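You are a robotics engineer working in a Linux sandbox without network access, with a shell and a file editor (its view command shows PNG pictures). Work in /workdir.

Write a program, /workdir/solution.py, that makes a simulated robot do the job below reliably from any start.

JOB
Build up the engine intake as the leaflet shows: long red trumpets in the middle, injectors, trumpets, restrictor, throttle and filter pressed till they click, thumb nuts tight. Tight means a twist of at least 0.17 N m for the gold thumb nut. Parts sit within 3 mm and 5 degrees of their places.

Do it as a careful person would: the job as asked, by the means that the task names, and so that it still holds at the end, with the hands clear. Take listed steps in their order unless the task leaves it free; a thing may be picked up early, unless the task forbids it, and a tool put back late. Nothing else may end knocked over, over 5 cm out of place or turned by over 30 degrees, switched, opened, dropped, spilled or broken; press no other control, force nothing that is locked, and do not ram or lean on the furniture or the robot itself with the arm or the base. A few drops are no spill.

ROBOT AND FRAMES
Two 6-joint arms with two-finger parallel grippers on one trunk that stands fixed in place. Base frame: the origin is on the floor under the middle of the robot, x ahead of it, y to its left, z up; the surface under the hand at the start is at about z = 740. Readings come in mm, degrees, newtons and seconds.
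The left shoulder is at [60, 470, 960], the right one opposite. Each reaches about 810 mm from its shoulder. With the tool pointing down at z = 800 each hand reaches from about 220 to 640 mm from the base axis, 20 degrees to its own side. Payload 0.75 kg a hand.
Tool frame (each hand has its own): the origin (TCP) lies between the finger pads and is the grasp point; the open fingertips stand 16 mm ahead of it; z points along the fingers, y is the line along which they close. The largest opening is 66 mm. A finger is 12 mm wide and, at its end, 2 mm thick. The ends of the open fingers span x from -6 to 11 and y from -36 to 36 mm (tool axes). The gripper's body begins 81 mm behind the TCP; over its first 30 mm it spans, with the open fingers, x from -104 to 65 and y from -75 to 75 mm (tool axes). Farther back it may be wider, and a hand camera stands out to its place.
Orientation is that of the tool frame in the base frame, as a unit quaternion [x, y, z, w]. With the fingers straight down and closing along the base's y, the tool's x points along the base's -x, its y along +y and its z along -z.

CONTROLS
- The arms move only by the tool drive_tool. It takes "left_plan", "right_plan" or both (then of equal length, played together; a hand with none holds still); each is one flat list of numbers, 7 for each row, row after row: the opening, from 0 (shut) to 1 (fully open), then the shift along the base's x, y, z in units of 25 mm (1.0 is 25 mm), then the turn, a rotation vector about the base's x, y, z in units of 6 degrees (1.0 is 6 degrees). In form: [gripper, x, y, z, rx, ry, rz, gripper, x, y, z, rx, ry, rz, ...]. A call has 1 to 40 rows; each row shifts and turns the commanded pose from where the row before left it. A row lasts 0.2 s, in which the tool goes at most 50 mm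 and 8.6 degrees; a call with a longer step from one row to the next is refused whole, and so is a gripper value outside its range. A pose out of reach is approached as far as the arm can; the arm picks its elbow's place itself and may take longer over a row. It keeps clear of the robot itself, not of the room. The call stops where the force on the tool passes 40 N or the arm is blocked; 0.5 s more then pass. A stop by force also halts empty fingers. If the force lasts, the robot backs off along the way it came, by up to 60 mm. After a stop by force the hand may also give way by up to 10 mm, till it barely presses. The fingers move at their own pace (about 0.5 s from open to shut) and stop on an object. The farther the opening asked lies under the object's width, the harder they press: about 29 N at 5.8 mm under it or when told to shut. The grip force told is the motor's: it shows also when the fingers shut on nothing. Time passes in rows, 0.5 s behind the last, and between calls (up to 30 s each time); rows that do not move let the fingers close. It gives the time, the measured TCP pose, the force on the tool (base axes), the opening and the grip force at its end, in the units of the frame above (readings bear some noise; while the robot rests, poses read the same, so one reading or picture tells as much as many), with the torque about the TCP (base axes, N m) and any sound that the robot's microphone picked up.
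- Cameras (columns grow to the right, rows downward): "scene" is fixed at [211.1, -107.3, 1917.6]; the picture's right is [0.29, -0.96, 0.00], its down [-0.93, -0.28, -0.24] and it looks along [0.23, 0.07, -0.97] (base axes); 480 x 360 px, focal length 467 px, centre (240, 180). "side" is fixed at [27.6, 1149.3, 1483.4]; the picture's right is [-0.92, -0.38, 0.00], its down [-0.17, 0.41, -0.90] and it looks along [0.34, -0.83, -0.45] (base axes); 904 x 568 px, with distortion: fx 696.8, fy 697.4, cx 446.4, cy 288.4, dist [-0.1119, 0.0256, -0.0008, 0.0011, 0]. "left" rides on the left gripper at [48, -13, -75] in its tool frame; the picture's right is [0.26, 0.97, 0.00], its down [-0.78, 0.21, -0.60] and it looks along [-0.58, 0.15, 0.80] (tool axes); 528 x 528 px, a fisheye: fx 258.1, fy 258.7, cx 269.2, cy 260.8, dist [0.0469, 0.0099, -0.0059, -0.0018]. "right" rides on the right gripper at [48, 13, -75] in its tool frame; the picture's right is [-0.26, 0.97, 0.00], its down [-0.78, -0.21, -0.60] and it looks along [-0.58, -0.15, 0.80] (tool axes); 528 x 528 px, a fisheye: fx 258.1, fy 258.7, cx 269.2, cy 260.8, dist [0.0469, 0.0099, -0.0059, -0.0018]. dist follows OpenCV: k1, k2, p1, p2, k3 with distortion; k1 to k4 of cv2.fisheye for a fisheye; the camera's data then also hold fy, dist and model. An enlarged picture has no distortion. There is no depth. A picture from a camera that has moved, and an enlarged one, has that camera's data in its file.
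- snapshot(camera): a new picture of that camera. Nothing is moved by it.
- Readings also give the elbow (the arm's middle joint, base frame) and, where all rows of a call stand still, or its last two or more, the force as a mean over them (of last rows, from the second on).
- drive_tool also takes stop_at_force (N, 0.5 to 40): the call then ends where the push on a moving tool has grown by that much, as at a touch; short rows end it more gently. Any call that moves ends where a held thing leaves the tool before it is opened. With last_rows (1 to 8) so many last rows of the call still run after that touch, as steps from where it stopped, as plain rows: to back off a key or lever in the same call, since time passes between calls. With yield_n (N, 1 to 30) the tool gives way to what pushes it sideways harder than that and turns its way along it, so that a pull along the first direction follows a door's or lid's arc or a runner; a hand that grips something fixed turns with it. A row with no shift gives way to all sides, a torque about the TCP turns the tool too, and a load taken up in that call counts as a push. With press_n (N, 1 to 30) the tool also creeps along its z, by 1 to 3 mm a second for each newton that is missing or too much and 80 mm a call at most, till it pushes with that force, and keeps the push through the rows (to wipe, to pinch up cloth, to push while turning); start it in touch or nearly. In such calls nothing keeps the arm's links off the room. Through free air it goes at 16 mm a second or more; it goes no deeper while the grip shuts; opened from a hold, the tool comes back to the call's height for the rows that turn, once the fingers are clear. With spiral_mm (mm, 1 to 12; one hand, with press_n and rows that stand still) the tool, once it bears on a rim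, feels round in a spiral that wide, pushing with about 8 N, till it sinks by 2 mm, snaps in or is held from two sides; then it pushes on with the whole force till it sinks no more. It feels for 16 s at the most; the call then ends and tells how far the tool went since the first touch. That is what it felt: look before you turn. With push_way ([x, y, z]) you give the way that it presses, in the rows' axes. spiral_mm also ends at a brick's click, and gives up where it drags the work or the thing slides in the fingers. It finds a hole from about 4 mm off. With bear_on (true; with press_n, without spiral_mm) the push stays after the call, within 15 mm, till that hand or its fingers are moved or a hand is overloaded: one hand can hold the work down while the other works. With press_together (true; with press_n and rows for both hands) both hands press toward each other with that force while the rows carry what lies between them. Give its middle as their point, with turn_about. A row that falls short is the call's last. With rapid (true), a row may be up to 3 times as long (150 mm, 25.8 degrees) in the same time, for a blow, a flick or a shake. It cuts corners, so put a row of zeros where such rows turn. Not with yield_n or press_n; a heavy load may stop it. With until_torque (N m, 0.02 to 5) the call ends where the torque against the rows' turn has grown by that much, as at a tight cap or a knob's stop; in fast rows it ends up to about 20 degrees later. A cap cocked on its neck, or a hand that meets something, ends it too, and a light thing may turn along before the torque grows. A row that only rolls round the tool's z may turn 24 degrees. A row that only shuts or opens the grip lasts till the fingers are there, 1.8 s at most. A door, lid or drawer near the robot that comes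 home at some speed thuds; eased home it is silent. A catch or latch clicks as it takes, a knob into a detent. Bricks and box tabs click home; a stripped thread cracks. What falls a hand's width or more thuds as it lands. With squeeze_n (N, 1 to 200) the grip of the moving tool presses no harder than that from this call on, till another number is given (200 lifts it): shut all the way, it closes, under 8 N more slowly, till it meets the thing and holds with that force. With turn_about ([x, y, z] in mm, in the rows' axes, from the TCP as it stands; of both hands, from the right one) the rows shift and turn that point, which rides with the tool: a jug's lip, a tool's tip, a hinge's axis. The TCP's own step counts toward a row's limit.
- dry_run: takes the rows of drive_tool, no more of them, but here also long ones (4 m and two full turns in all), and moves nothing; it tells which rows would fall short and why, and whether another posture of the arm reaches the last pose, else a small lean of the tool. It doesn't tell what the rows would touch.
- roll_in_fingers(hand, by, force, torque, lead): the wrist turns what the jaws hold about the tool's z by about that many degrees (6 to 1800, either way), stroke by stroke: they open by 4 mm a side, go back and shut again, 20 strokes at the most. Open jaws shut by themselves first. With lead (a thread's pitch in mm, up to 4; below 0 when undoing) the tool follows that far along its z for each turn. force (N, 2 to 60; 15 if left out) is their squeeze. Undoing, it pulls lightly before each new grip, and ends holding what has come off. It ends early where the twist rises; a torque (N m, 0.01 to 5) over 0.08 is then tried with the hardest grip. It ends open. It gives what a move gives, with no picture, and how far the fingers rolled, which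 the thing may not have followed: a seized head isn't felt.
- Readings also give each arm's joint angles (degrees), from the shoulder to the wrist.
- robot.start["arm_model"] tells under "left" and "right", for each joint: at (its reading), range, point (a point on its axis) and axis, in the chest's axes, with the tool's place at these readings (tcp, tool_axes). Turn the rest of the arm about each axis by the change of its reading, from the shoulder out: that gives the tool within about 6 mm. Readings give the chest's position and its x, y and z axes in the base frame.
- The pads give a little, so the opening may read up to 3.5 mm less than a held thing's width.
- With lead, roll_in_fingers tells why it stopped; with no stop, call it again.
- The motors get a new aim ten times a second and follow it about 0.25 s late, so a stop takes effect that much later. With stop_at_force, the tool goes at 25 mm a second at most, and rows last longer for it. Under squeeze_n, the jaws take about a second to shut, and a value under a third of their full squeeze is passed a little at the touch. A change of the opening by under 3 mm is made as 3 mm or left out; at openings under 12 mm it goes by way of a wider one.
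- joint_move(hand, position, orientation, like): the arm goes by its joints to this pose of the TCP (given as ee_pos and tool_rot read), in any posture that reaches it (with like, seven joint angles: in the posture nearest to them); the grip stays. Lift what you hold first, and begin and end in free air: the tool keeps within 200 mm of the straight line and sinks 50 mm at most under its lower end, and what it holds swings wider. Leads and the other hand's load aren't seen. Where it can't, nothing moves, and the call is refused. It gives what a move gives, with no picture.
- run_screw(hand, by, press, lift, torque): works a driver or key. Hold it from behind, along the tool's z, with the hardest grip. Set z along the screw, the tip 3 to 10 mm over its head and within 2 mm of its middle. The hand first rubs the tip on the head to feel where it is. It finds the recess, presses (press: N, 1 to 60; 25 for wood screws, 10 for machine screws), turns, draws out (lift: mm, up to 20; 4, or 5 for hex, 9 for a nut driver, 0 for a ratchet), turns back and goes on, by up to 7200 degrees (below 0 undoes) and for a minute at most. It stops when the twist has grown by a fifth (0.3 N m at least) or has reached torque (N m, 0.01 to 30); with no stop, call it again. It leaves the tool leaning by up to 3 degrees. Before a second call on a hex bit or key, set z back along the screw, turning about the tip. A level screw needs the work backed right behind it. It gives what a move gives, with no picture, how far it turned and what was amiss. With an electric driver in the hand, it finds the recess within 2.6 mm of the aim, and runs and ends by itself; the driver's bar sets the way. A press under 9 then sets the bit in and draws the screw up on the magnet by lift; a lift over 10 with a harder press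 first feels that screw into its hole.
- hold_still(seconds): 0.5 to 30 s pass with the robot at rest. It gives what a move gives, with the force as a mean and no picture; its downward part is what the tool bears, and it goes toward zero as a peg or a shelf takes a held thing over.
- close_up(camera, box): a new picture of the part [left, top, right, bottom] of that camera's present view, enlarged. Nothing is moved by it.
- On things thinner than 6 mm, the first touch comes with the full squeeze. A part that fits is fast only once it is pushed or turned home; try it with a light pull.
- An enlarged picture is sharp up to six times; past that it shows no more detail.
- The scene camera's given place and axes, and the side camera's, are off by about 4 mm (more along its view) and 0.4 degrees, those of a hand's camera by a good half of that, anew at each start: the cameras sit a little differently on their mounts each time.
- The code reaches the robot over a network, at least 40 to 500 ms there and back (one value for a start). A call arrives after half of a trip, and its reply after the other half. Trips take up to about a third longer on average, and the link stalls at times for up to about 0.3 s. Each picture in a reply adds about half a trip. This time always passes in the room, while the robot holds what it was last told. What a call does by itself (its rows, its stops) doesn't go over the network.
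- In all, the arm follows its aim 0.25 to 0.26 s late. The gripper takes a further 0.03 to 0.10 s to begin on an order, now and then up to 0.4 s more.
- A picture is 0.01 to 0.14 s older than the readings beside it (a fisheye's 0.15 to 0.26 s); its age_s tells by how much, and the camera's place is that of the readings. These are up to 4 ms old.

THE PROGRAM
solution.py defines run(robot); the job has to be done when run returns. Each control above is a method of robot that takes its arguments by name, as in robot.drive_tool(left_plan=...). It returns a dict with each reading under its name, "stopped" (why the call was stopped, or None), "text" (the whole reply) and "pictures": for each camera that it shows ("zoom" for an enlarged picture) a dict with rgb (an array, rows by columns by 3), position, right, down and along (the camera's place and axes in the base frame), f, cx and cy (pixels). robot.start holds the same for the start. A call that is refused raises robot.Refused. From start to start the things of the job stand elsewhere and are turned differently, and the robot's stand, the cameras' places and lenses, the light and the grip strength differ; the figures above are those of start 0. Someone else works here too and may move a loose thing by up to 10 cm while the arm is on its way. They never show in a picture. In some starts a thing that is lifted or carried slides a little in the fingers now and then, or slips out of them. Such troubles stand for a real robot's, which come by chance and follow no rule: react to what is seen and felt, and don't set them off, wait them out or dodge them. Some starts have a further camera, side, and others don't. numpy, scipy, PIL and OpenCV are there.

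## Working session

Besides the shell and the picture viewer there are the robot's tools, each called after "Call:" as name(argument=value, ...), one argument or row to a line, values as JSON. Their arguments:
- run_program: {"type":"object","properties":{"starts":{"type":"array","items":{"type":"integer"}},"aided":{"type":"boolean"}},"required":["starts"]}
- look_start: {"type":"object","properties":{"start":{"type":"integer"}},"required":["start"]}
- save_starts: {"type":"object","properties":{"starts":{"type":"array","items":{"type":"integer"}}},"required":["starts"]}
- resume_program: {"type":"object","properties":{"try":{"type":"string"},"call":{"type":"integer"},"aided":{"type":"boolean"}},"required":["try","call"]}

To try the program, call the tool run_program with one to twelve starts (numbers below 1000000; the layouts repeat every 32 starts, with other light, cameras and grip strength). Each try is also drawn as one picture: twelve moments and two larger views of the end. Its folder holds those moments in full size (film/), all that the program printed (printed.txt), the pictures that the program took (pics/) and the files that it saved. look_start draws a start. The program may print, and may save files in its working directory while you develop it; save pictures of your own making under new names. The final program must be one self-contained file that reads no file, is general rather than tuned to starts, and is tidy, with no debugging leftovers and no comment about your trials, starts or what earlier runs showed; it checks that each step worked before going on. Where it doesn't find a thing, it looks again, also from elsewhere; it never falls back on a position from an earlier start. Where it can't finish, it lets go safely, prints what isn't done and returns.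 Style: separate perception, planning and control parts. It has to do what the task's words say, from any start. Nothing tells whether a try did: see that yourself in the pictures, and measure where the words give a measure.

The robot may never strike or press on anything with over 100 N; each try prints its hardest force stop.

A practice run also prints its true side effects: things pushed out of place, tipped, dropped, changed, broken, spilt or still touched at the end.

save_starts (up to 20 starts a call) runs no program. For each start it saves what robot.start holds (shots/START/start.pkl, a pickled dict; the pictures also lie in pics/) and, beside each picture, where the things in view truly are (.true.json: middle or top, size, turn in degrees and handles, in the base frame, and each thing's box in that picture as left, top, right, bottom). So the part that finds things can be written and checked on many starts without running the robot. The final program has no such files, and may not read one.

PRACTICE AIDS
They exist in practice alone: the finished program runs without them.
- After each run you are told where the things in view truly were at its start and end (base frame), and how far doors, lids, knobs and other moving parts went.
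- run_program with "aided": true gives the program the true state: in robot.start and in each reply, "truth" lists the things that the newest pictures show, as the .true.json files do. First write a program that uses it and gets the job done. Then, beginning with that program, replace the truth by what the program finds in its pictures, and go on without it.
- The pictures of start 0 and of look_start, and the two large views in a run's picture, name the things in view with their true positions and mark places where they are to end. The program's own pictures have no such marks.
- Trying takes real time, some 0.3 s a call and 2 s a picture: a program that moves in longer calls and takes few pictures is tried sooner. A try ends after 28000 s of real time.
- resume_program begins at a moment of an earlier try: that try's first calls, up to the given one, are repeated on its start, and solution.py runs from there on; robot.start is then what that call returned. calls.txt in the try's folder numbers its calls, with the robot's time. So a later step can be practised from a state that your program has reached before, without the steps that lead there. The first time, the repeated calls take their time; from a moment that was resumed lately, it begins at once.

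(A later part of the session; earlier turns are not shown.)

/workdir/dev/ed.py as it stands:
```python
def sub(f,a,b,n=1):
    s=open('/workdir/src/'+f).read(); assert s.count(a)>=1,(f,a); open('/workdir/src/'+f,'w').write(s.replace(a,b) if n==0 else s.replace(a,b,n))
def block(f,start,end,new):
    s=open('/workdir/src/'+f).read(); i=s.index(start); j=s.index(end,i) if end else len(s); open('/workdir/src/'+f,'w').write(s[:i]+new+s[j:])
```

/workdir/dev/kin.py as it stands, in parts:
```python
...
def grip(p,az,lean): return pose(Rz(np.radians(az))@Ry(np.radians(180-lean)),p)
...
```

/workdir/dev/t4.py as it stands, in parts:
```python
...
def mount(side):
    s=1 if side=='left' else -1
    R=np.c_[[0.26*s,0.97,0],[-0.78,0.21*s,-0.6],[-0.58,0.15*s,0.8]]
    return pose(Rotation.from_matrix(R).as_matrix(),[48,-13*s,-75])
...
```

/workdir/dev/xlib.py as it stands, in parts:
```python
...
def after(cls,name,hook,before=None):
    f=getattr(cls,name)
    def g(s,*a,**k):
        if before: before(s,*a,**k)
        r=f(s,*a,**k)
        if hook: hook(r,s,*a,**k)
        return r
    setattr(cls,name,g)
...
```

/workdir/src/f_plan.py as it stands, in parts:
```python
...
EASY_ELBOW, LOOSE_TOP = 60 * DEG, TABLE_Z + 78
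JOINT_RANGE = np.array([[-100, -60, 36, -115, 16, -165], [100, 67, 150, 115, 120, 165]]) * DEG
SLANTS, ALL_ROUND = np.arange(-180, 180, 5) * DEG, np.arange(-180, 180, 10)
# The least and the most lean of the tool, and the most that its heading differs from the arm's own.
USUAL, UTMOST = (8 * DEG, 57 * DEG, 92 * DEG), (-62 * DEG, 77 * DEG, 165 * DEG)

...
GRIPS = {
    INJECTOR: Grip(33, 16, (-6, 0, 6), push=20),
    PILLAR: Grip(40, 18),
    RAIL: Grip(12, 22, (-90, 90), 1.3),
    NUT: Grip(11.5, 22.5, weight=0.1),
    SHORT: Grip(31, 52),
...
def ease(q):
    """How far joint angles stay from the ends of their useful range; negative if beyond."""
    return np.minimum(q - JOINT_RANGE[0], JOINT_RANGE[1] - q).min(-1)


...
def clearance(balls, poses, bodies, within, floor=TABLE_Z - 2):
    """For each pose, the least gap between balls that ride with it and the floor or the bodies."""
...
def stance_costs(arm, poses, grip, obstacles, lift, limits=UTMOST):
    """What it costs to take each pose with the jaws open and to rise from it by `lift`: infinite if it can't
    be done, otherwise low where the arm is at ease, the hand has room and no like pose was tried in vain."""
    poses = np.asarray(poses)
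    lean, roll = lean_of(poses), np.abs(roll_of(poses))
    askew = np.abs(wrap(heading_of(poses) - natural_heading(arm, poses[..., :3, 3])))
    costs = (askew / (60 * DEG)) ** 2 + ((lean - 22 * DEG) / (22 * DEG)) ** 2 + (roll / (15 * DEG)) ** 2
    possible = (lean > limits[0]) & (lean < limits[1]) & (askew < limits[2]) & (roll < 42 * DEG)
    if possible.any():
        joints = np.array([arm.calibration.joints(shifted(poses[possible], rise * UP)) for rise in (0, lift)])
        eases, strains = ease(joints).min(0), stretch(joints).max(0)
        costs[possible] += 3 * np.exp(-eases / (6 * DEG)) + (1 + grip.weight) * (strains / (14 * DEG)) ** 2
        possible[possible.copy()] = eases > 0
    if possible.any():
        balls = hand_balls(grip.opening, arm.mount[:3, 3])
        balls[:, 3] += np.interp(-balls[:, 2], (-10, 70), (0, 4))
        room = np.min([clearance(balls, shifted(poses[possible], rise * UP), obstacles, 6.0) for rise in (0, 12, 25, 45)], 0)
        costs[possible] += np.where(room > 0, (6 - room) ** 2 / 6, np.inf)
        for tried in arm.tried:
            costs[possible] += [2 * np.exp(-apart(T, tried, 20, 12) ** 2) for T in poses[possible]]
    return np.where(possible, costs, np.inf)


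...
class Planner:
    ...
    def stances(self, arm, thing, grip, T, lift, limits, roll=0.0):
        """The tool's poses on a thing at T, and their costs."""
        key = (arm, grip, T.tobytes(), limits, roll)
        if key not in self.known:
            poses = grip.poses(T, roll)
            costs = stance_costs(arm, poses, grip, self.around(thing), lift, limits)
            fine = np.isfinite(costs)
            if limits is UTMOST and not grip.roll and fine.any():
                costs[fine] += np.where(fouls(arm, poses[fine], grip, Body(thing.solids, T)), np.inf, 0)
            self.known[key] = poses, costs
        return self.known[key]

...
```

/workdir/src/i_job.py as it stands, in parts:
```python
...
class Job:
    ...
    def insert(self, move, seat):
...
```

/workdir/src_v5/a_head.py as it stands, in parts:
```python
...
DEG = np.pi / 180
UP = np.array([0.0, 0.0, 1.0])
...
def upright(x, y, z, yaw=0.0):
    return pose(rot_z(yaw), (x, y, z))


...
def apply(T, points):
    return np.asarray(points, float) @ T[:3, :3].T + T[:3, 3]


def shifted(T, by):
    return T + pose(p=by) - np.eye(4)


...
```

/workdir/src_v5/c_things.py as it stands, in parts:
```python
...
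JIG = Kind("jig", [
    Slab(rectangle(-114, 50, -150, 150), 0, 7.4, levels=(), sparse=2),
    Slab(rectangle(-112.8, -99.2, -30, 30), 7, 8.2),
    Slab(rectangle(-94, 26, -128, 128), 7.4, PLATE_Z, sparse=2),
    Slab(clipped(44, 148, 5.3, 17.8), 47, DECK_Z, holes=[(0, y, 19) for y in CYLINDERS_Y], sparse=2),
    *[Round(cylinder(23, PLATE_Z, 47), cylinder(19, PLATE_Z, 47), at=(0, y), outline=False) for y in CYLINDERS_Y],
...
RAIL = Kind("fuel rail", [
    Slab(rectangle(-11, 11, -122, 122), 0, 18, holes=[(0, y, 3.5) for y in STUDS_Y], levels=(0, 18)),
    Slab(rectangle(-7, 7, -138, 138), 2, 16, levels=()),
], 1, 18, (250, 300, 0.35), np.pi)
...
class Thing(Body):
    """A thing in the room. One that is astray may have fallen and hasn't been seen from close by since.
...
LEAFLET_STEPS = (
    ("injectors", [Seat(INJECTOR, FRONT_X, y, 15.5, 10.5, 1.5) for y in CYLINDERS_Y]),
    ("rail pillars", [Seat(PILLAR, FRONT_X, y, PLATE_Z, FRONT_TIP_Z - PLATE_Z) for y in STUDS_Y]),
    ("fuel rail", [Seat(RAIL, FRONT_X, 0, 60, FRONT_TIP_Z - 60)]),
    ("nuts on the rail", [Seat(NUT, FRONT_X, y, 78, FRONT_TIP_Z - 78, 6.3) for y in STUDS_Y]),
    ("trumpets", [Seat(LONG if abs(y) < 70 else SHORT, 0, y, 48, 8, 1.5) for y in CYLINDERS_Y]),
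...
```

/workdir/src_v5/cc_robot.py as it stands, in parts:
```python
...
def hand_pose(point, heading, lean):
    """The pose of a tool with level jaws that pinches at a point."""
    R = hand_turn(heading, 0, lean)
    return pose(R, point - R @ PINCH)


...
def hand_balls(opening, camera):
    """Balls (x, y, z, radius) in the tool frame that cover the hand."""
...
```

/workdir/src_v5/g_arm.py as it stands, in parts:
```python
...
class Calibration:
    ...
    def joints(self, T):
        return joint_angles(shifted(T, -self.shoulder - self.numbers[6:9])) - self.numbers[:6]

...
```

```bash
cd /workdir/dev; cat > p10.py <<'E'
from p8 import *
for jx,jy in ((605,15),(615,15),(605,-35)):
  jig=Thing(JIG,upright(jx,jy,740)); things=[jig]+[Thing(s.kind,jig.T@s.T) for _,ss in LEAFLET_STEPS[:2] for s in ss]
  seat=LEAFLET_STEPS[2][1][0]; g=GRIPS[RAIL]
  for arm,h in zip(arms,(-90,90)):
   for off in (0,25):
    out=[]
    for lean in range(20,61,5):
        T=hand_pose(apply(jig.T@seat.T,(0,-off*np.sign(h),12)),h*DEG,lean*DEG); qs=np.array([arm.calibration.joints(shifted(T,r*UP)) for r in (0,42)])
        balls=hand_balls(g.opening,arm.mount[:3,3]); balls[:,3]+=np.interp(-balls[:,2],(-10,70),(0,4))
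        room=min(clearance(balls,shifted(T,r*UP),things,20.)[0] for r in (0,12,25,45))
        out.append('l%d el%d e%d r%.0f'%(lean,qs[:,2].min()/DEG,ease(qs).min()/DEG,room))
    if (h<0)==(jy>0): print(jx,jy,arm.name[0],off,' | '.join(out))
E
python p10.py; grep -A12 "===== fuel" ../runs/031_start44/log.txt | grep -v " fit " | cut -c1-140; grep -h "STROKES\|PRESSPLAN" ../runs/031_start44/log.txt | tr '\n' ';'
```

```text
605 15 l 0 l20 el11 e-24 r17 | l25 el26 e-9 r17 | l30 el37 e1 r9 | l35 el45 e8 r3 | l40 el51 e10 r-3 | l45 el55 e10 r-7 | l50 el59 e11 r-7 | l55 el62 e10 r-7 | l60 el63 e9 r-7
605 15 l 25 l20 el31 e-4 r11 | l25 el40 e4 r9 | l30 el47 e11 r6 | l35 el53 e12 r5 | l40 el58 e13 r6 | l45 el61 e13 r6 | l50 el65 e13 r7 | l55 el67 e13 r10 | l60 el68 e12 r4
615 15 l 0 l20 el11 e-24 r17 | l25 el11 e-24 r17 | l30 el30 e-5 r9 | l35 el39 e3 r3 | l40 el46 e7 r-3 | l45 el51 e8 r-7 | l50 el55 e9 r-7 | l55 el58 e8 r-7 | l60 el60 e8 r-7
615 15 l 25 l20 el18 e-17 r11 | l25 el34 e-1 r9 | l30 el42 e6 r6 | l35 el48 e10 r5 | l40 el53 e11 r6 | l45 el57 e11 r6 | l50 el61 e11 r7 | l55 el63 e11 r10 | l60 el65 e10 r4
605 -35 r 0 l20 el27 e-8 r17 | l25 el38 e2 r17 | l30 el46 e10 r9 | l35 el52 e11 r3 | l40 el56 e12 r-3 | l45 el60 e13 r-7 | l50 el63 e13 r-7 | l55 el66 e12 r-7 | l60 el67 e11 r-7
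605 -35 r 25 l20 el41 e5 r11 | l25 el48 e12 r9 | l30 el54 e14 r6 | l35 el58 e15 r5 | l40 el62 e15 r6 | l45 el66 e15 r6 | l50 el68 e15 r7 | l55 el71 e15 r10 | l60 el72 e13 r4
 219  406.2 ===== fuel rail [-78.   0.  60.]
 219  406.2 PLAN 6.2 left lean 35 pick -87 place -90 l35 r0 h12 final [367. -66.] [532.  21. 800.]
 226  416.6 load [ 2.2 -1.5 -2.3] tilt 0.4 open 21.8 T [360.0, -72.0] z[779.0, 799.0] yaw -87.0 tilt 0
 228  420.7 load [ 2.1 -1.5 -2.3] tilt 0.2 open 21.8 T [533.0, 14.0] z[847.0, 866.0] yaw -89.0 tilt 0
 235  430.8 hover off [ 0.7 -1.2 37.6 -0.7 -0.1  0.4] F [ 18. -14.  -6.] open 21.8
 237  434.8 push 4 off [-2.3  2.4 20.7  0.2 -0.8 -0.1] F [-7.  5.  1.] open 21.8
 237  434.8 AIM True off [-2.3  2.4 20.7  0.2 -0.8 -0.1] F [-7.  5.  1.] open 21.8
 238  437.3 low True off [-2.4  2.2 -0.1  0.6 -0.8 -0.2] F [-4.  4.  1.] open 21.8
 239  439.2 push 5 off [-2.1  1.9 -0.5  0.6 -0.7 -0.2] F [-8.  6.  7.] open 21.8
 300  530.3 STROKES right [35.  86.8 -3.2]; 600 1046.8 STROKES left [ 30.    13.83 -96.17]; 898 1573.9 PRESSPLAN left -30 30; 960 1688.7 PRESSPLAN left -60 45;1002 1758.8 PRESSPLAN right 60 50;1042 1820.2 PRESSPLAN right 30 35;1112 1945.5 STROKES right [50.   62.44 12.44];1641 2760.3 STROKES left [ 45.    -1.95 -71.95];1990 3306.0 PRESSPLAN right 40 55;2005 3328.6 PRESSPLAN left -30 50;2023 3365.5 PRESSPLAN left -50 50;2101 3506.7 PRESSPLAN left -39 50;2163 3618.9 PRESSPLAN left -40 55;
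```

```bash
cd /workdir/dev; export OMP_NUM_THREADS=1 OPENBLAS_NUM_THREADS=1; python p1.py $(seq 0 15) > ../tmp/before.txt; cd ..; cat > tmp/e.py <<'E'
import sys; sys.path.insert(0,'/workdir/dev')
from ed import *
sub('f_plan.py','[-100, -60, 36, -115, 16, -165]','[-100, -60, 31, -115, 16, -165]')
sub('f_plan.py','USUAL, UTMOST = (8 * DEG, 57 * DEG, 92 * DEG)','USUAL, UTMOST = (8 * DEG, 62 * DEG, 92 * DEG)')
sub('f_plan.py','((lean - 22 * DEG) / (22 * DEG)) ** 2 + (roll / (15 * DEG)) ** 2','((lean - 22 * DEG) / (22 * DEG)) ** 2 + 3 * (lean > 57 * DEG) + (roll / (15 * DEG)) ** 2')
sub('f_plan.py','if limits is UTMOST and not grip.roll and fine.any():','if not grip.roll and fine.any():')
E
python tmp/e.py; cd dev; python p1.py $(seq 0 15) > ../tmp/after.txt; python - <<'E'
for a,b in zip(open('../tmp/before.txt'),open('../tmp/after.txt')):
    import re
    f=lambda s: re.sub(r'/\d+','',s)
    A,B=a.rsplit(' ',1)[0].split('|'),b.rsplit(' ',1)[0].split('|')
    print(a[:2],a.split()[-1],b.split()[-1],[(x.strip(),y.strip()[5:]) for x,y in zip(A,B) if f(x)!=f(y)])
E
```

```text
0  3s 4s [('nuts: R35/3 L35/2', ' R35/3 L30/2')]
1  8s 10s [('plen: L35/2', ' L30/2')]
2  5s 7s [('nuts: L45/5 L25/2', ' L45/5 L20/2')]
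3  5s 7s []
4  5s 8s []
5  4s 6s []
6  3s 4s []
7  5s 5s [('air : R15/8> L40/2', ' R55/8')]
8  3s 5s [('nuts: L40/4 L20/2', ' L40/4 L15/2')]
9  3s 5s [('nuts: R40/5 L35/3', ' R40/5 L30/3'), ('thro: R40/2', ' R35/2')]
10 4s 6s []
11 5s 6s []
12 6s 10s [('nuts: L15/10> R40/3 L35/3', ' L15/10> R35/3 L35/3')]
13 4s 6s []
14 7s 10s []
15 4s 6s []
```

```bash
cd /workdir && ls && wc -l src/* && cat mk.sh
```

```text
dev
mk.sh
pics
runs
shots
solution.py
src
src_v1
src_v2
src_v3
src_v4
src_v5
start0
tmp
   126 src/a_head.py
   170 src/b_solids.py
   143 src/c_things.py
    87 src/cc_robot.py
   250 src/d_vision.py
   145 src/e_survey.py
   355 src/f_plan.py
   258 src/g_arm.py
   160 src/h_bench.py
   370 src/i_job.py
  2064 total
#!/bin/bash
cd /workdir; export LC_ALL=C
if [ -z "$1" ]; then cat src/*.py > solution.py; else cat src/*.py dev/hooks.py dev/xlib.py dev/$1.py > solution.py; fi
python -c "exec(open('/workdir/solution.py').read())"
```

```bash
cd /workdir && cat src/a_head.py src/b_solids.py
```

```text
"""Builds up the engine intake on its jig with two soft arms.

The file has five parts: geometry, the shapes of the things, perception, planning and
control; the job itself comes last. Lengths are in mm and angles in radians unless a name
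says otherwise. A pose is a 4 x 4 matrix.
"""
import itertools

import cv2
import numpy as np
from scipy.spatial import ConvexHull
from scipy.spatial.transform import Rotation


class Mishap(Exception):
    """Something that went wrong and may come right with a new look and a new try."""


class Trouble(Exception):
    """Something that keeps the job from going on."""


# ======================================================================================
# Geometry
# ======================================================================================
DEG = np.pi / 180
UP = np.array([0.0, 0.0, 1.0])


def rot_x(a):
    c, s = np.cos(a), np.sin(a)
    return np.array([[1, 0, 0], [0, c, -s], [0, s, c]])


def rot_y(a):
    c, s = np.cos(a), np.sin(a)
    return np.array([[c, 0, s], [0, 1, 0], [-s, 0, c]])


def rot_z(a):
    c, s = np.cos(a), np.sin(a)
    return np.array([[c, -s, 0], [s, c, 0], [0, 0, 1]])


def rot_of(vector):
    return cv2.Rodrigues(np.asarray(vector, float))[0]


def rotvec(R):
    return Rotation.from_matrix(R).as_rotvec()


def pose(R=np.eye(3), p=(0, 0, 0)):
    T = np.eye(4)
    T[:3, :3], T[:3, 3] = R, p
    return T


def upright(x, y, z, yaw=0.0):
    return pose(rot_z(yaw), (x, y, z))


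def spun(T, angle):
    """A pose turned about its own z axis."""
    return T @ pose(rot_z(angle))


def inv(T):
    return pose(T[:3, :3].T, -T[:3, :3].T @ T[:3, 3])


def apply(T, points):
    return np.asarray(points, float) @ T[:3, :3].T + T[:3, 3]


def shifted(T, by):
    return T + pose(p=by) - np.eye(4)


def nudge(twist):
    """The pose of a small shift (first three numbers) and turn (last three)."""
    return pose(rot_of(twist[3:]), twist[:3])


def twist_of(T):
    return np.r_[T[:3, 3], rotvec(T[:3, :3])]


def yaw_of(T):
    return np.arctan2(T[1, 0] - T[0, 1], T[0, 0] + T[1, 1])


def tilt_of(T):
    return np.arccos(np.clip(T[2, 2], -1, 1))


def standing(T):
    """Whether the z axis of a pose points more or less up."""
    return T[2, 2] > 0.7


def wrap(angle, period=2 * np.pi):
    return (angle + period / 2) % period - period / 2


def length(v):
    return np.linalg.norm(v, axis=-1)


def spread(shift, turn_deg):
    """Six standard deviations from those of a shift (mm) and of a turn (degrees)."""
    return np.r_[np.broadcast_to(shift, 3), np.broadcast_to(turn_deg, 3) * DEG]


def apart(A, B, shift, turn_deg):
    """How far two poses are apart, in units of a shift (mm) and a turn (degrees)."""
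    return length(twist_of(inv(A) @ B) / spread(shift, turn_deg))


def between(A, B, step, turn_step=7.5 * DEG):
    """Evenly spaced poses on the straight way from A to B, without A."""
    shift, turn = B[:3, 3] - A[:3, 3], rotvec(B[:3, :3] @ A[:3, :3].T)
    count = int(max(length(shift) / step, length(turn) / turn_step)) + 1
    return [pose(rot_of(turn * t) @ A[:3, :3], A[:3, 3] + shift * t) for t in np.arange(1, count + 1) / count]


# ======================================================================================
# Shapes
# ======================================================================================
def line_samples(a, b, step):
    a, b = np.asarray(a, float), np.asarray(b, float)
    n = max(1, int(length(b - a) / step))
    t = (np.arange(n) + 0.5) / n
    return a + t[:, None] * (b - a), np.tile((b - a) / length(b - a), (n, 1))


def ring_samples(x, y, z, radius, step):
    n = max(12, int(2 * np.pi * radius / step))
    a = np.arange(n) * 2 * np.pi / n
    return (np.c_[x + radius * np.cos(a), y + radius * np.sin(a), np.full(n, z)],
            np.c_[-np.sin(a), np.cos(a), np.zeros(n)])


class Round:
    """A turned solid. Its outer wall and its bore are lists of (radius, height) going up;
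    rings are its circular edges that show well."""

    def __init__(self, wall, bore=None, rings=(), at=(0, 0), outline=True):
        self.wall = np.array(wall, float)
        self.bore = None if bore is None else np.array(bore, float)
        self.rings, self.at, self.outline = rings, np.array(at, float), outline
        reach = self.wall[:, 0].max()
        self.low = np.r_[self.at - reach, self.wall[0, 1]]
        self.high = np.r_[self.at + reach, self.wall[-1, 1]]

    def distance(self, P):
        """Roughly how far points lie outside the solid (negative inside)."""
        r, z = length(P[..., :2] - self.at), P[..., 2]
        side = r - np.interp(z, self.wall[:, 1], self.wall[:, 0])
        if self.bore is not None:
            side = np.maximum(side, np.interp(z, self.bore[:, 1], self.bore[:, 0]) - r)
        return box_distance(side, np.maximum(self.low[2] - z, z - self.high[2]))

    def edges(self, eye, step):
        found = [ring_samples(*self.at, z, r, step) for r, z in self.rings]
        away = eye[:2] - self.at
        for (r0, z0), (r1, z1) in zip(self.wall, self.wall[1:]) if self.outline else ():
            if z1 - z0 < 2:
                continue
            graze = (r0 + (r1 - r0) * (eye[2] - z0) / (z1 - z0)) / max(length(away), 1e-6)
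            for sign in (-1, 1) if abs(graze) < 0.95 else ():
                a = np.arctan2(away[1], away[0]) + sign * np.arccos(graze)
                out = np.array([np.cos(a), np.sin(a)])
                found.append(line_samples([*(self.at + r0 * out), z0], [*(self.at + r1 * out), z1], step))
        return found


class Knurl(Round):
    """A round solid with a hole and a fluted rim; the flutes show only in a fine picture."""

    def __init__(self, radius, depth, flutes, hole, z0, z1):
        super().__init__(cylinder(radius, z0, z1), cylinder(hole, z0, z1), [(hole, z1)], outline=False)
        self.radius, self.depth, self.flutes = radius, depth, flutes

    def distance(self, P):
        return super().distance(P) + self.depth * (length(P[..., :2]) > self.radius / 2)

    def edges(self, eye, step):
        depth, count = (self.depth, 7 * self.flutes) if step < 1.4 else (0.0, int(2 * np.pi * self.radius / step))
        a = np.linspace(0, 2 * np.pi, count, endpoint=False)
        rim = lambda a: (self.radius + depth * np.cos(self.flutes * a))[:, None] * np.c_[np.cos(a), np.sin(a)]
        along = np.c_[rim(a + 1e-3) - rim(a), np.zeros(len(a))]
        return super().edges(eye, step) + [(np.c_[rim(a), np.full(len(a), z)], along / length(along)[:, None])
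                                           for z in self.wall[:, 1]]


class Slab:
    """A prism over a convex outline (counter-clockwise), with round holes (x, y, radius).
    levels are the heights at which the outline shows as an edge."""

    def __init__(self, outline, z0, z1, holes=(), levels=None, sparse=1.0):
        self.outline, self.holes, self.sparse = np.array(outline, float), holes, sparse
        self.levels = (z1,) if levels is None else levels
        along = np.roll(self.outline, -1, 0) - self.outline
        self.normals = np.c_[along[:, 1], -along[:, 0]] / length(along)[:, None]
        self.offsets = (self.normals * self.outline).sum(1)
        self.low, self.high = np.r_[self.outline.min(0), z0], np.r_[self.outline.max(0), z1]

    def distance(self, P):
        side = (P[..., :2] @ self.normals.T - self.offsets).max(-1)
        for x, y, r in self.holes:
            side = np.maximum(side, r - length(P[..., :2] - (x, y)))
        return box_distance(side, np.maximum(self.low[2] - P[..., 2], P[..., 2] - self.high[2]))

    def edges(self, eye, step):
        found = [ring_samples(x, y, self.high[2], r, step) for x, y, r in self.holes]
        for z in self.levels:
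            for a, b in zip(self.outline, np.roll(self.outline, -1, 0)):
                found.append(line_samples([*a, z], [*b, z], step * self.sparse))
        return found


class Hull:
    """The convex hull of corners; lines are the pairs of corners that show as edges."""

    def __init__(self, corners, lines=(), sparse=1.0):
        self.corners, self.lines, self.sparse = np.array(corners, float), lines, sparse
        self.planes = np.unique(ConvexHull(self.corners).equations.round(6), axis=0)
        self.low, self.high = self.corners.min(0), self.corners.max(0)

    def distance(self, P):
        return (P @ self.planes[:, :3].T + self.planes[:, 3]).max(-1)

    def edges(self, eye, step):
        return [line_samples(self.corners[a], self.corners[b], step * self.sparse) for a, b in self.lines]


class Laid:
    """A solid at a pose of its own within a thing; the pose may also squash it."""

    def __init__(self, solid, T):
        self.solid, self.T, self.back = solid, T, np.linalg.inv(T)
        corners = apply(T, box_corners(solid))
        self.low, self.high = corners.min(0), corners.max(0)

    def distance(self, P):
        return self.solid.distance(apply(self.back, P))

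    def edges(self, eye, step):
        return [(apply(self.T, points), tangents @ self.T[:3, :3].T)
                for points, tangents in self.solid.edges(apply(self.back, eye), step)]


def box_corners(solid):
    return list(itertools.product(*zip(solid.low, solid.high)))


def box_distance(a, b):
    return np.hypot(np.maximum(a, 0), np.maximum(b, 0)) + np.minimum(np.maximum(a, b), 0)


def rectangle(x0, x1, y0, y1):
    return [(x0, y0), (x1, y0), (x1, y1), (x0, y1)]


def clipped(half_x, half_y, cut_x, cut_y):
    """A rectangle about the origin with its corners cut off."""
    half = [(half_x, cut_y - half_y), (half_x, half_y - cut_y), (half_x - cut_x, half_y), (cut_x - half_x, half_y)]
    return half + [(-x, -y) for x, y in half]


def cylinder(radius, z0, z1):
    return [(radius, z0), (radius, z1)]


class Body:
    """Solids at a pose."""

    def __init__(self, solids, T):
        self.solids, self.T = solids, T

    def distance(self, points, within):
        """How far points lie outside the body; `within` for all that lie farther."""
        P = apply(inv(self.T), points)
        least = np.full(P.shape[:-1], float(within))
        for solid in self.solids:
            near = ((P > solid.low - within) & (P < solid.high + within)).all(-1)
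            if near.any():
                least[near] = np.minimum(least[near], solid.distance(P[near]))
        return least

    def corners(self):
        """For each solid, points whose convex hull covers it."""
        return [apply(self.T, s.corners if isinstance(s, Hull) else box_corners(s)) for s in self.solids]
```

```bash
cd /workdir && cat src/c_things.py src/cc_robot.py
```

```text
class Kind:
    """What is known about a sort of thing. Its frame lies in the middle of its foot, turned as it
    is on the finished intake. period is the turn after which it looks the same (0 if round);
    face is the height of the edges that show best from above; paint, if it has a colour, is the
    range of its hue (degrees) and its least saturation. A soft kind is squashed by the fingers."""

    def __init__(self, name, solids, count, face, paint=None, period=0.0, soft=False):
        self.name, self.solids, self.count = name, solids, count
        self.face, self.paint, self.period, self.soft = face, paint, period, soft
        self.low = np.min([s.low for s in solids], 0)
        self.high = np.max([s.high for s in solids], 0)
        self.height = self.high[2]
        self.middle = np.array([0, 0, self.height / 2])
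        self.flipped = pose(rot_y(np.pi), 2 * self.middle)
        self.lying = self.on_its_side() if isinstance(solids[0], Round) else None

    def on_its_side(self):
        """The pose in which it lies over the origin with its top toward +x."""
        radii, heights = (self.solids[0].wall - (0, self.middle[2])).T
        level, slope = min(((radii * np.cos(a) - heights * np.sin(a)).max(), a) for a in np.arange(-15, 15, 0.5) * DEG)
        R = rot_y(np.pi / 2 - slope)
        return pose(R, level * UP - R @ self.middle)


def board(half_width, run, rise):
    corners = [(x, y, z) for x, z in ((0, 2), (run, rise), (run, 0)) for y in (-half_width, half_width)]
    return Hull(corners, [(0, 1), (0, 2), (1, 3), (2, 3)], sparse=2)


def trumpet(height):
    wall = [(18.3, 0), (18.3, 7.5), (21, 7.5), (21, 10.5), (19, 12.5), (19, height - 14), (21.5, height - 6),
            (26, height - 2), (26, height)]
    bore = [(16, 0), (16, height - 14), (19.5, height - 4), (23.5, height)]
    return [Round(wall, bore, [(26, height - 0.5), (21, 7.5)])]


TABLE_Z = 740.0
CYLINDERS_Y = (-105, -35, 35, 105)
STUDS_Y = (-70, 70)
FRONT_X = -78.0
PLATE_Z, BOSS_Z, DECK_Z, FRONT_TIP_Z, REAR_TIP_Z = 13.9, 25.9, 55.9, 90.3, 130.3
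FLUTE = 20 * DEG
RACK_SLOTS_Y, RACK_FLOOR_Z = (-82.5, -27.5, 27.5, 82.5), 6.5
THROTTLE_SHAFT = pose(rot_x(np.pi / 2), (0, 0, 19.4))

JIG = Kind("jig", [
    Slab(rectangle(-114, 50, -150, 150), 0, 7.4, levels=(), sparse=2),
    Slab(rectangle(-112.8, -99.2, -30, 30), 7, 8.2),
    Slab(rectangle(-94, 26, -128, 128), 7.4, PLATE_Z, sparse=2),
    Slab(clipped(44, 148, 5.3, 17.8), 47, DECK_Z, holes=[(0, y, 19) for y in CYLINDERS_Y], sparse=2),
    *[Round(cylinder(23, PLATE_Z, 47), cylinder(19, PLATE_Z, 47), at=(0, y), outline=False) for y in CYLINDERS_Y],
    *[Round([(11, PLATE_Z), (11, BOSS_Z - 1), (10, BOSS_Z)], [(5.3, PLATE_Z), (5.3, BOSS_Z - 0.8), (6, BOSS_Z)],
            [(11, PLATE_Z), (5.3, BOSS_Z - 0.8)], at=(FRONT_X, y)) for y in CYLINDERS_Y],
    *[Round(cylinder(2.85, PLATE_Z, FRONT_TIP_Z), at=(FRONT_X, y)) for y in STUDS_Y],
    *[Round(cylinder(2.85, DECK_Z, REAR_TIP_Z), at=(0, y)) for y in STUDS_Y],
], 1, DECK_Z, period=2 * np.pi)
LEAFLET = Kind("leaflet", [board(210, 149, 259)], 1, 2, period=2 * np.pi)
RACK = Kind("rack", [Slab(rectangle(-20, 20, -105, 105), 0, 17, sparse=1.5)], 1, 17, (20, 50, 0.3), np.pi)
INJECTOR = Kind("injector", [
    Round([(4.2, 0), (4.9, 0.9), (4.9, 11), (7.7, 11), (7.7, 23), (8, 23), (8, 40), (5.6, 44.5), (4.9, 44.5), (4.9, 51.3), (3.4, 52.8)],
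          rings=[(4.9, 0.9), (7.7, 11), (8, 23), (4.9, 51.3), (3.4, 52.8)]),
    Slab(rectangle(-15.4, -6, -6, 6), 29.4, 38, levels=(29.4,)),
    Laid(Slab(rectangle(30.3, 36.7, -4.3, 4.3), 0, 15.4), pose(rot_y(-np.pi / 2))),
], 4, 52.8, (105, 160, 0.42), 2 * np.pi)
PILLAR = Kind("pillar", [
    Round(cylinder(9, 0, 46), [(4.2, 0), (3.25, 1), (3.25, 45), (4.2, 46)], [(9, 45.3), (3.25, 45), (4.2, 46), (9, 0.7), (4.2, 0), (3.25, 1)]),
], 2, 45.3)
RAIL = Kind("fuel rail", [
    Slab(rectangle(-11, 11, -122, 122), 0, 18, holes=[(0, y, 3.5) for y in STUDS_Y], levels=(0, 18)),
    Slab(rectangle(-7, 7, -138, 138), 2, 16, levels=()),
], 1, 18, (250, 300, 0.35), np.pi)
NUT = Kind("thumb nut", [
    Knurl(11.1, 0.45, 18, 3.3, 3, 13),
    Round(cylinder(7, 0, 3), rings=[(7, 0), (3.3, 0)], outline=False),
], 4, 13, (34, 64, 0.5))
SHORT = Kind("short trumpet", trumpet(36), 2, 36, (195, 240, 0.45))
LONG = Kind("long trumpet", trumpet(50), 2, 50, (-16, 12, 0.6))
COVER = Kind("plenum cover", [
    Slab(clipped(41, 145, 5.2, 17.4), 0, 62, holes=[(0, y, 3.7) for y in STUDS_Y], sparse=2),
    Round([(23.1, 62), (23.1, 75), (21.9, 76)], [(18.2, 62), (18.2, 75), (19.2, 76)], [(23.1, 75), (21.9, 76), (18.2, 75), (23.1, 63)]),
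], 1, 62, period=np.pi)
RESTRICTOR = Kind("restrictor", [
    Round([(17.9, 0), (17.9, 9), (21.8, 9), (21.8, 13.8), (18.2, 15.5), (13.1, 35), (13.1, 41), (21.9, 47), (21.9, 59)],
          [(14, 0), (10, 40), (18, 50), (18, 58), (19.4, 59)], [(21.9, 59), (19.4, 59), (21.9, 47), (21.8, 9.5)]),
], 1, 59, (12, 34, 0.7))
THROTTLE = Kind("throttle", [
    Round([(17.9, 0), (17.9, 9), (22.9, 9), (22.9, 28.5), (22, 29.4), (17.9, 29.4), (17.9, 38.3), (17.2, 39)],
          cylinder(14.9, 0, 39), [(17.9, 38.3), (14.9, 38.4), (22.9, 28.5), (22.9, 9.8)]),
    Laid(Round(cylinder(8, 23, 27.1), rings=[(8, 23), (8, 27.1)]), THROTTLE_SHAFT),
    Laid(Round(cylinder(2.4, -25, 23), rings=[(2.4, -25)]), THROTTLE_SHAFT),
], 1, 39, period=2 * np.pi)
FILTER = Kind("air filter", [
    Round([(28.5, 0), (28.5, 12.1), (27.6, 12.1), (23.1, 51.3), (24.5, 51.3), (24.5, 60.4), (12, 62.3)],
          rings=[(28.5, 0.5), (28.5, 12.1), (24.5, 51.3), (24.5, 60.4)]),
], 1, 60.4, soft=True)
STAND = Kind("room that the arms leave round their stand", [Slab(rectangle(-300, 182, -700, 700), 0, 105)], 1, 105)


class Thing(Body):
    """A thing in the room. One that is astray may have fallen and hasn't been seen from close by since.
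    Once it is set on the jig it has a seat, and `move` is the transfer that brought it there."""

    def __init__(self, kind, T, astray=False):
        super().__init__(kind.solids, T)
        self.kind, self.astray = kind, astray
        self.seat, self.move, self.clicked = None, None, False

    @property
    def middle(self):
        return apply(self.T, self.kind.middle)


def free_slots(things):
    """The poses for injectors in the slots of the rack that are empty."""
    slots = [rack.T @ pose(p=(0, y, RACK_FLOOR_Z)) for rack in things if rack.kind is RACK for y in RACK_SLOTS_Y]
    injectors = [thing for thing in things if thing.kind is INJECTOR]
    return [slot for slot in slots if all(length(thing.middle - apply(slot, INJECTOR.middle)) > 20 for thing in injectors)]


class Seat:
    """Where a part belongs on the jig. It first meets what takes it `depth` above that, and comes to
    `rest` above it till it is pressed or screwed home. host is the kind that takes it, if not the jig."""

    def __init__(self, kind, x, y, z, depth, rest=0.0, host=None):
        self.kind, self.T, self.depth, self.rest, self.host = kind, pose(p=(x, y, z)), depth, rest, host


LEAFLET_STEPS = (
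    ("injectors", [Seat(INJECTOR, FRONT_X, y, 15.5, 10.5, 1.5) for y in CYLINDERS_Y]),
    ("rail pillars", [Seat(PILLAR, FRONT_X, y, PLATE_Z, FRONT_TIP_Z - PLATE_Z) for y in STUDS_Y]),
    ("fuel rail", [Seat(RAIL, FRONT_X, 0, 60, FRONT_TIP_Z - 60)]),
    ("nuts on the rail", [Seat(NUT, FRONT_X, y, 78, FRONT_TIP_Z - 78, 6.3) for y in STUDS_Y]),
    ("trumpets", [Seat(LONG if abs(y) < 70 else SHORT, 0, y, 48, 8, 1.5) for y in CYLINDERS_Y]),
    ("plenum cover", [Seat(COVER, 0, 0, DECK_Z, REAR_TIP_Z - DECK_Z)]),
    ("nuts on the cover", [Seat(NUT, 0, y, 118, REAR_TIP_Z - 118, 6.3) for y in STUDS_Y]),
    ("restrictor", [Seat(RESTRICTOR, 0, 0, 123, 9, 1.5, COVER)]),
    ("throttle", [Seat(THROTTLE, 0, 0, 173, 9, 1.5, RESTRICTOR)]),
    ("air filter", [Seat(FILTER, 0, 0, 202.8, 9, 1.2, THROTTLE)]),
)




# ======================================================================================
# The robot's build
# ======================================================================================
UPPER_ARM, ELBOW_OFFSET, FOREARM, WRIST_TO_TCP = 305.94, 11.31 * DEG, 300.0, 199.7
FULL_OPENING = 66.0
PINCH = np.array([2.0, 0.0, 10.0])   # the point between the fingertips that holds a thing
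TIP = np.array([7.5, 0.0, 15.5])     # the point between the fingertips that presses on a thing


def tool_pose(q):
    """The tool's pose, seen from the shoulder, at the six joint angles."""
    waist = rot_z(q[0])
    forearm = waist @ rot_y(q[1] + q[2])
    R = forearm @ rot_z(q[3]) @ rot_y(q[4]) @ rot_z(q[5])
    return pose(R, (waist @ rot_y(q[1] + ELBOW_OFFSET))[:, 2] * UPPER_ARM + forearm[:, 2] * FOREARM + R[:, 2] * WRIST_TO_TCP)


def joint_angles(T):
    """The joint angles for a tool pose, or a row of them, seen from the shoulder; the arm is straight if that is too far."""
    x, y, z = (T[..., :3, 3] - T[..., :3, 2] * WRIST_TO_TCP).T
    bend = np.arccos(np.clip((x * x + y * y + z * z - UPPER_ARM ** 2 - FOREARM ** 2) / (2 * UPPER_ARM * FOREARM), -1, 1))
    waist = np.arctan2(y, x)
    pitch = np.arctan2(np.hypot(x, y), z) - np.arctan2(FOREARM * np.sin(bend), UPPER_ARM + FOREARM * np.cos(bend))
    M = Rotation.from_euler("ZY", np.stack([waist, pitch + bend], -1)).inv().as_matrix() @ T[..., :3, :3]
    return np.stack([waist, pitch - ELBOW_OFFSET, bend + ELBOW_OFFSET, np.arctan2(M[..., 1, 2], M[..., 0, 2]),
                     np.arccos(np.clip(M[..., 2, 2], -1, 1)), np.arctan2(M[..., 2, 1], -M[..., 2, 0])], -1)


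def hand_turn(heading, roll, lean):
    """The orientation of a tool whose fingers lean from straight down toward a heading, and whose jaws
    are rolled out of level; for arrays of angles, an array of orientations."""
    angles = np.stack(np.broadcast_arrays(heading, roll, np.pi - lean), -1)
    return Rotation.from_euler("ZXY", angles.reshape(-1, 3)).as_matrix().reshape(*angles.shape, 3)


def hand_pose(point, heading, lean):
    """The pose of a tool with level jaws that pinches at a point."""
    R = hand_turn(heading, 0, lean)
    return pose(R, point - R @ PINCH)


def heading_of(T):
    return np.arctan2(-T[..., 0, 1], T[..., 1, 1])


def roll_of(T):
    return np.arcsin(np.clip(T[..., 2, 1], -1, 1))


def lean_of(T):
    return np.arctan2(-T[..., 2, 0], -T[..., 2, 2])


def lined_up(in_tool):
    """The pose of a thing in the tool frame once the jaws have squared its axis to themselves."""
    hinge = np.cross((0, 1, 0), in_tool[:3, 2])
    R = rot_of(hinge / length(hinge) * np.arcsin(in_tool[1, 2]))
    return pose(R, PINCH - R @ PINCH) @ in_tool


def finger_section(back):
    """A finger's extent in x, and in y from its pad, `back` mm behind its tip."""
    return (np.interp(back, (0, 68, 88), (-3.5, -29, -21)), np.interp(back, (0, 68, 88), (7.5, 27, 21)),
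            0.1 * back, min(2 + 0.5 * back, 28))


def fingers(T, opening):
    """The two fingers of a tool at T as a body."""
    corners = np.array([(x, y + opening / 2, 16.0 - back) for back in (0, 52, 68, 88)
                        for x in finger_section(back)[:2] for y in finger_section(back)[2:]])
    return Body([Hull(corners), Hull(corners * (1, -1, 1))], T)


def hand_balls(opening, camera):
    """Balls (x, y, z, radius) in the tool frame that cover the hand."""
    balls = []
    for back in (1, 3, 5.5, 8.5, 12, 16, 21, 27, 34, 42, 52, 64, 78):
        x0, x1, y0, y1 = finger_section(back)
        r = (y1 - y0) / 2
        for x in np.linspace(x0 + 0.8 * r, x1 - 0.8 * r, 5):
            balls += [(x, side * (opening / 2 + y0 + r), 16 - back, r) for side in (-1, 1)]
    balls += [(x, y, -87, 16) for x in (-8, 8) for y in np.linspace(-64, 64, 11)]
    balls += [(x, 0, z, 30) for x, z in ((-12, -115), (-5, -145), (0, -175), (0, -205))]
    balls += [(x, y, z, 17) for x, z in ((-50, -122), (-72, -120), (-95, -110), (-98, -122)) for y in (-9, 9)]
    return np.array(balls + [(*(camera + (4.6, 0, -6.4)), 14), (32, camera[1], -85, 8)])
```

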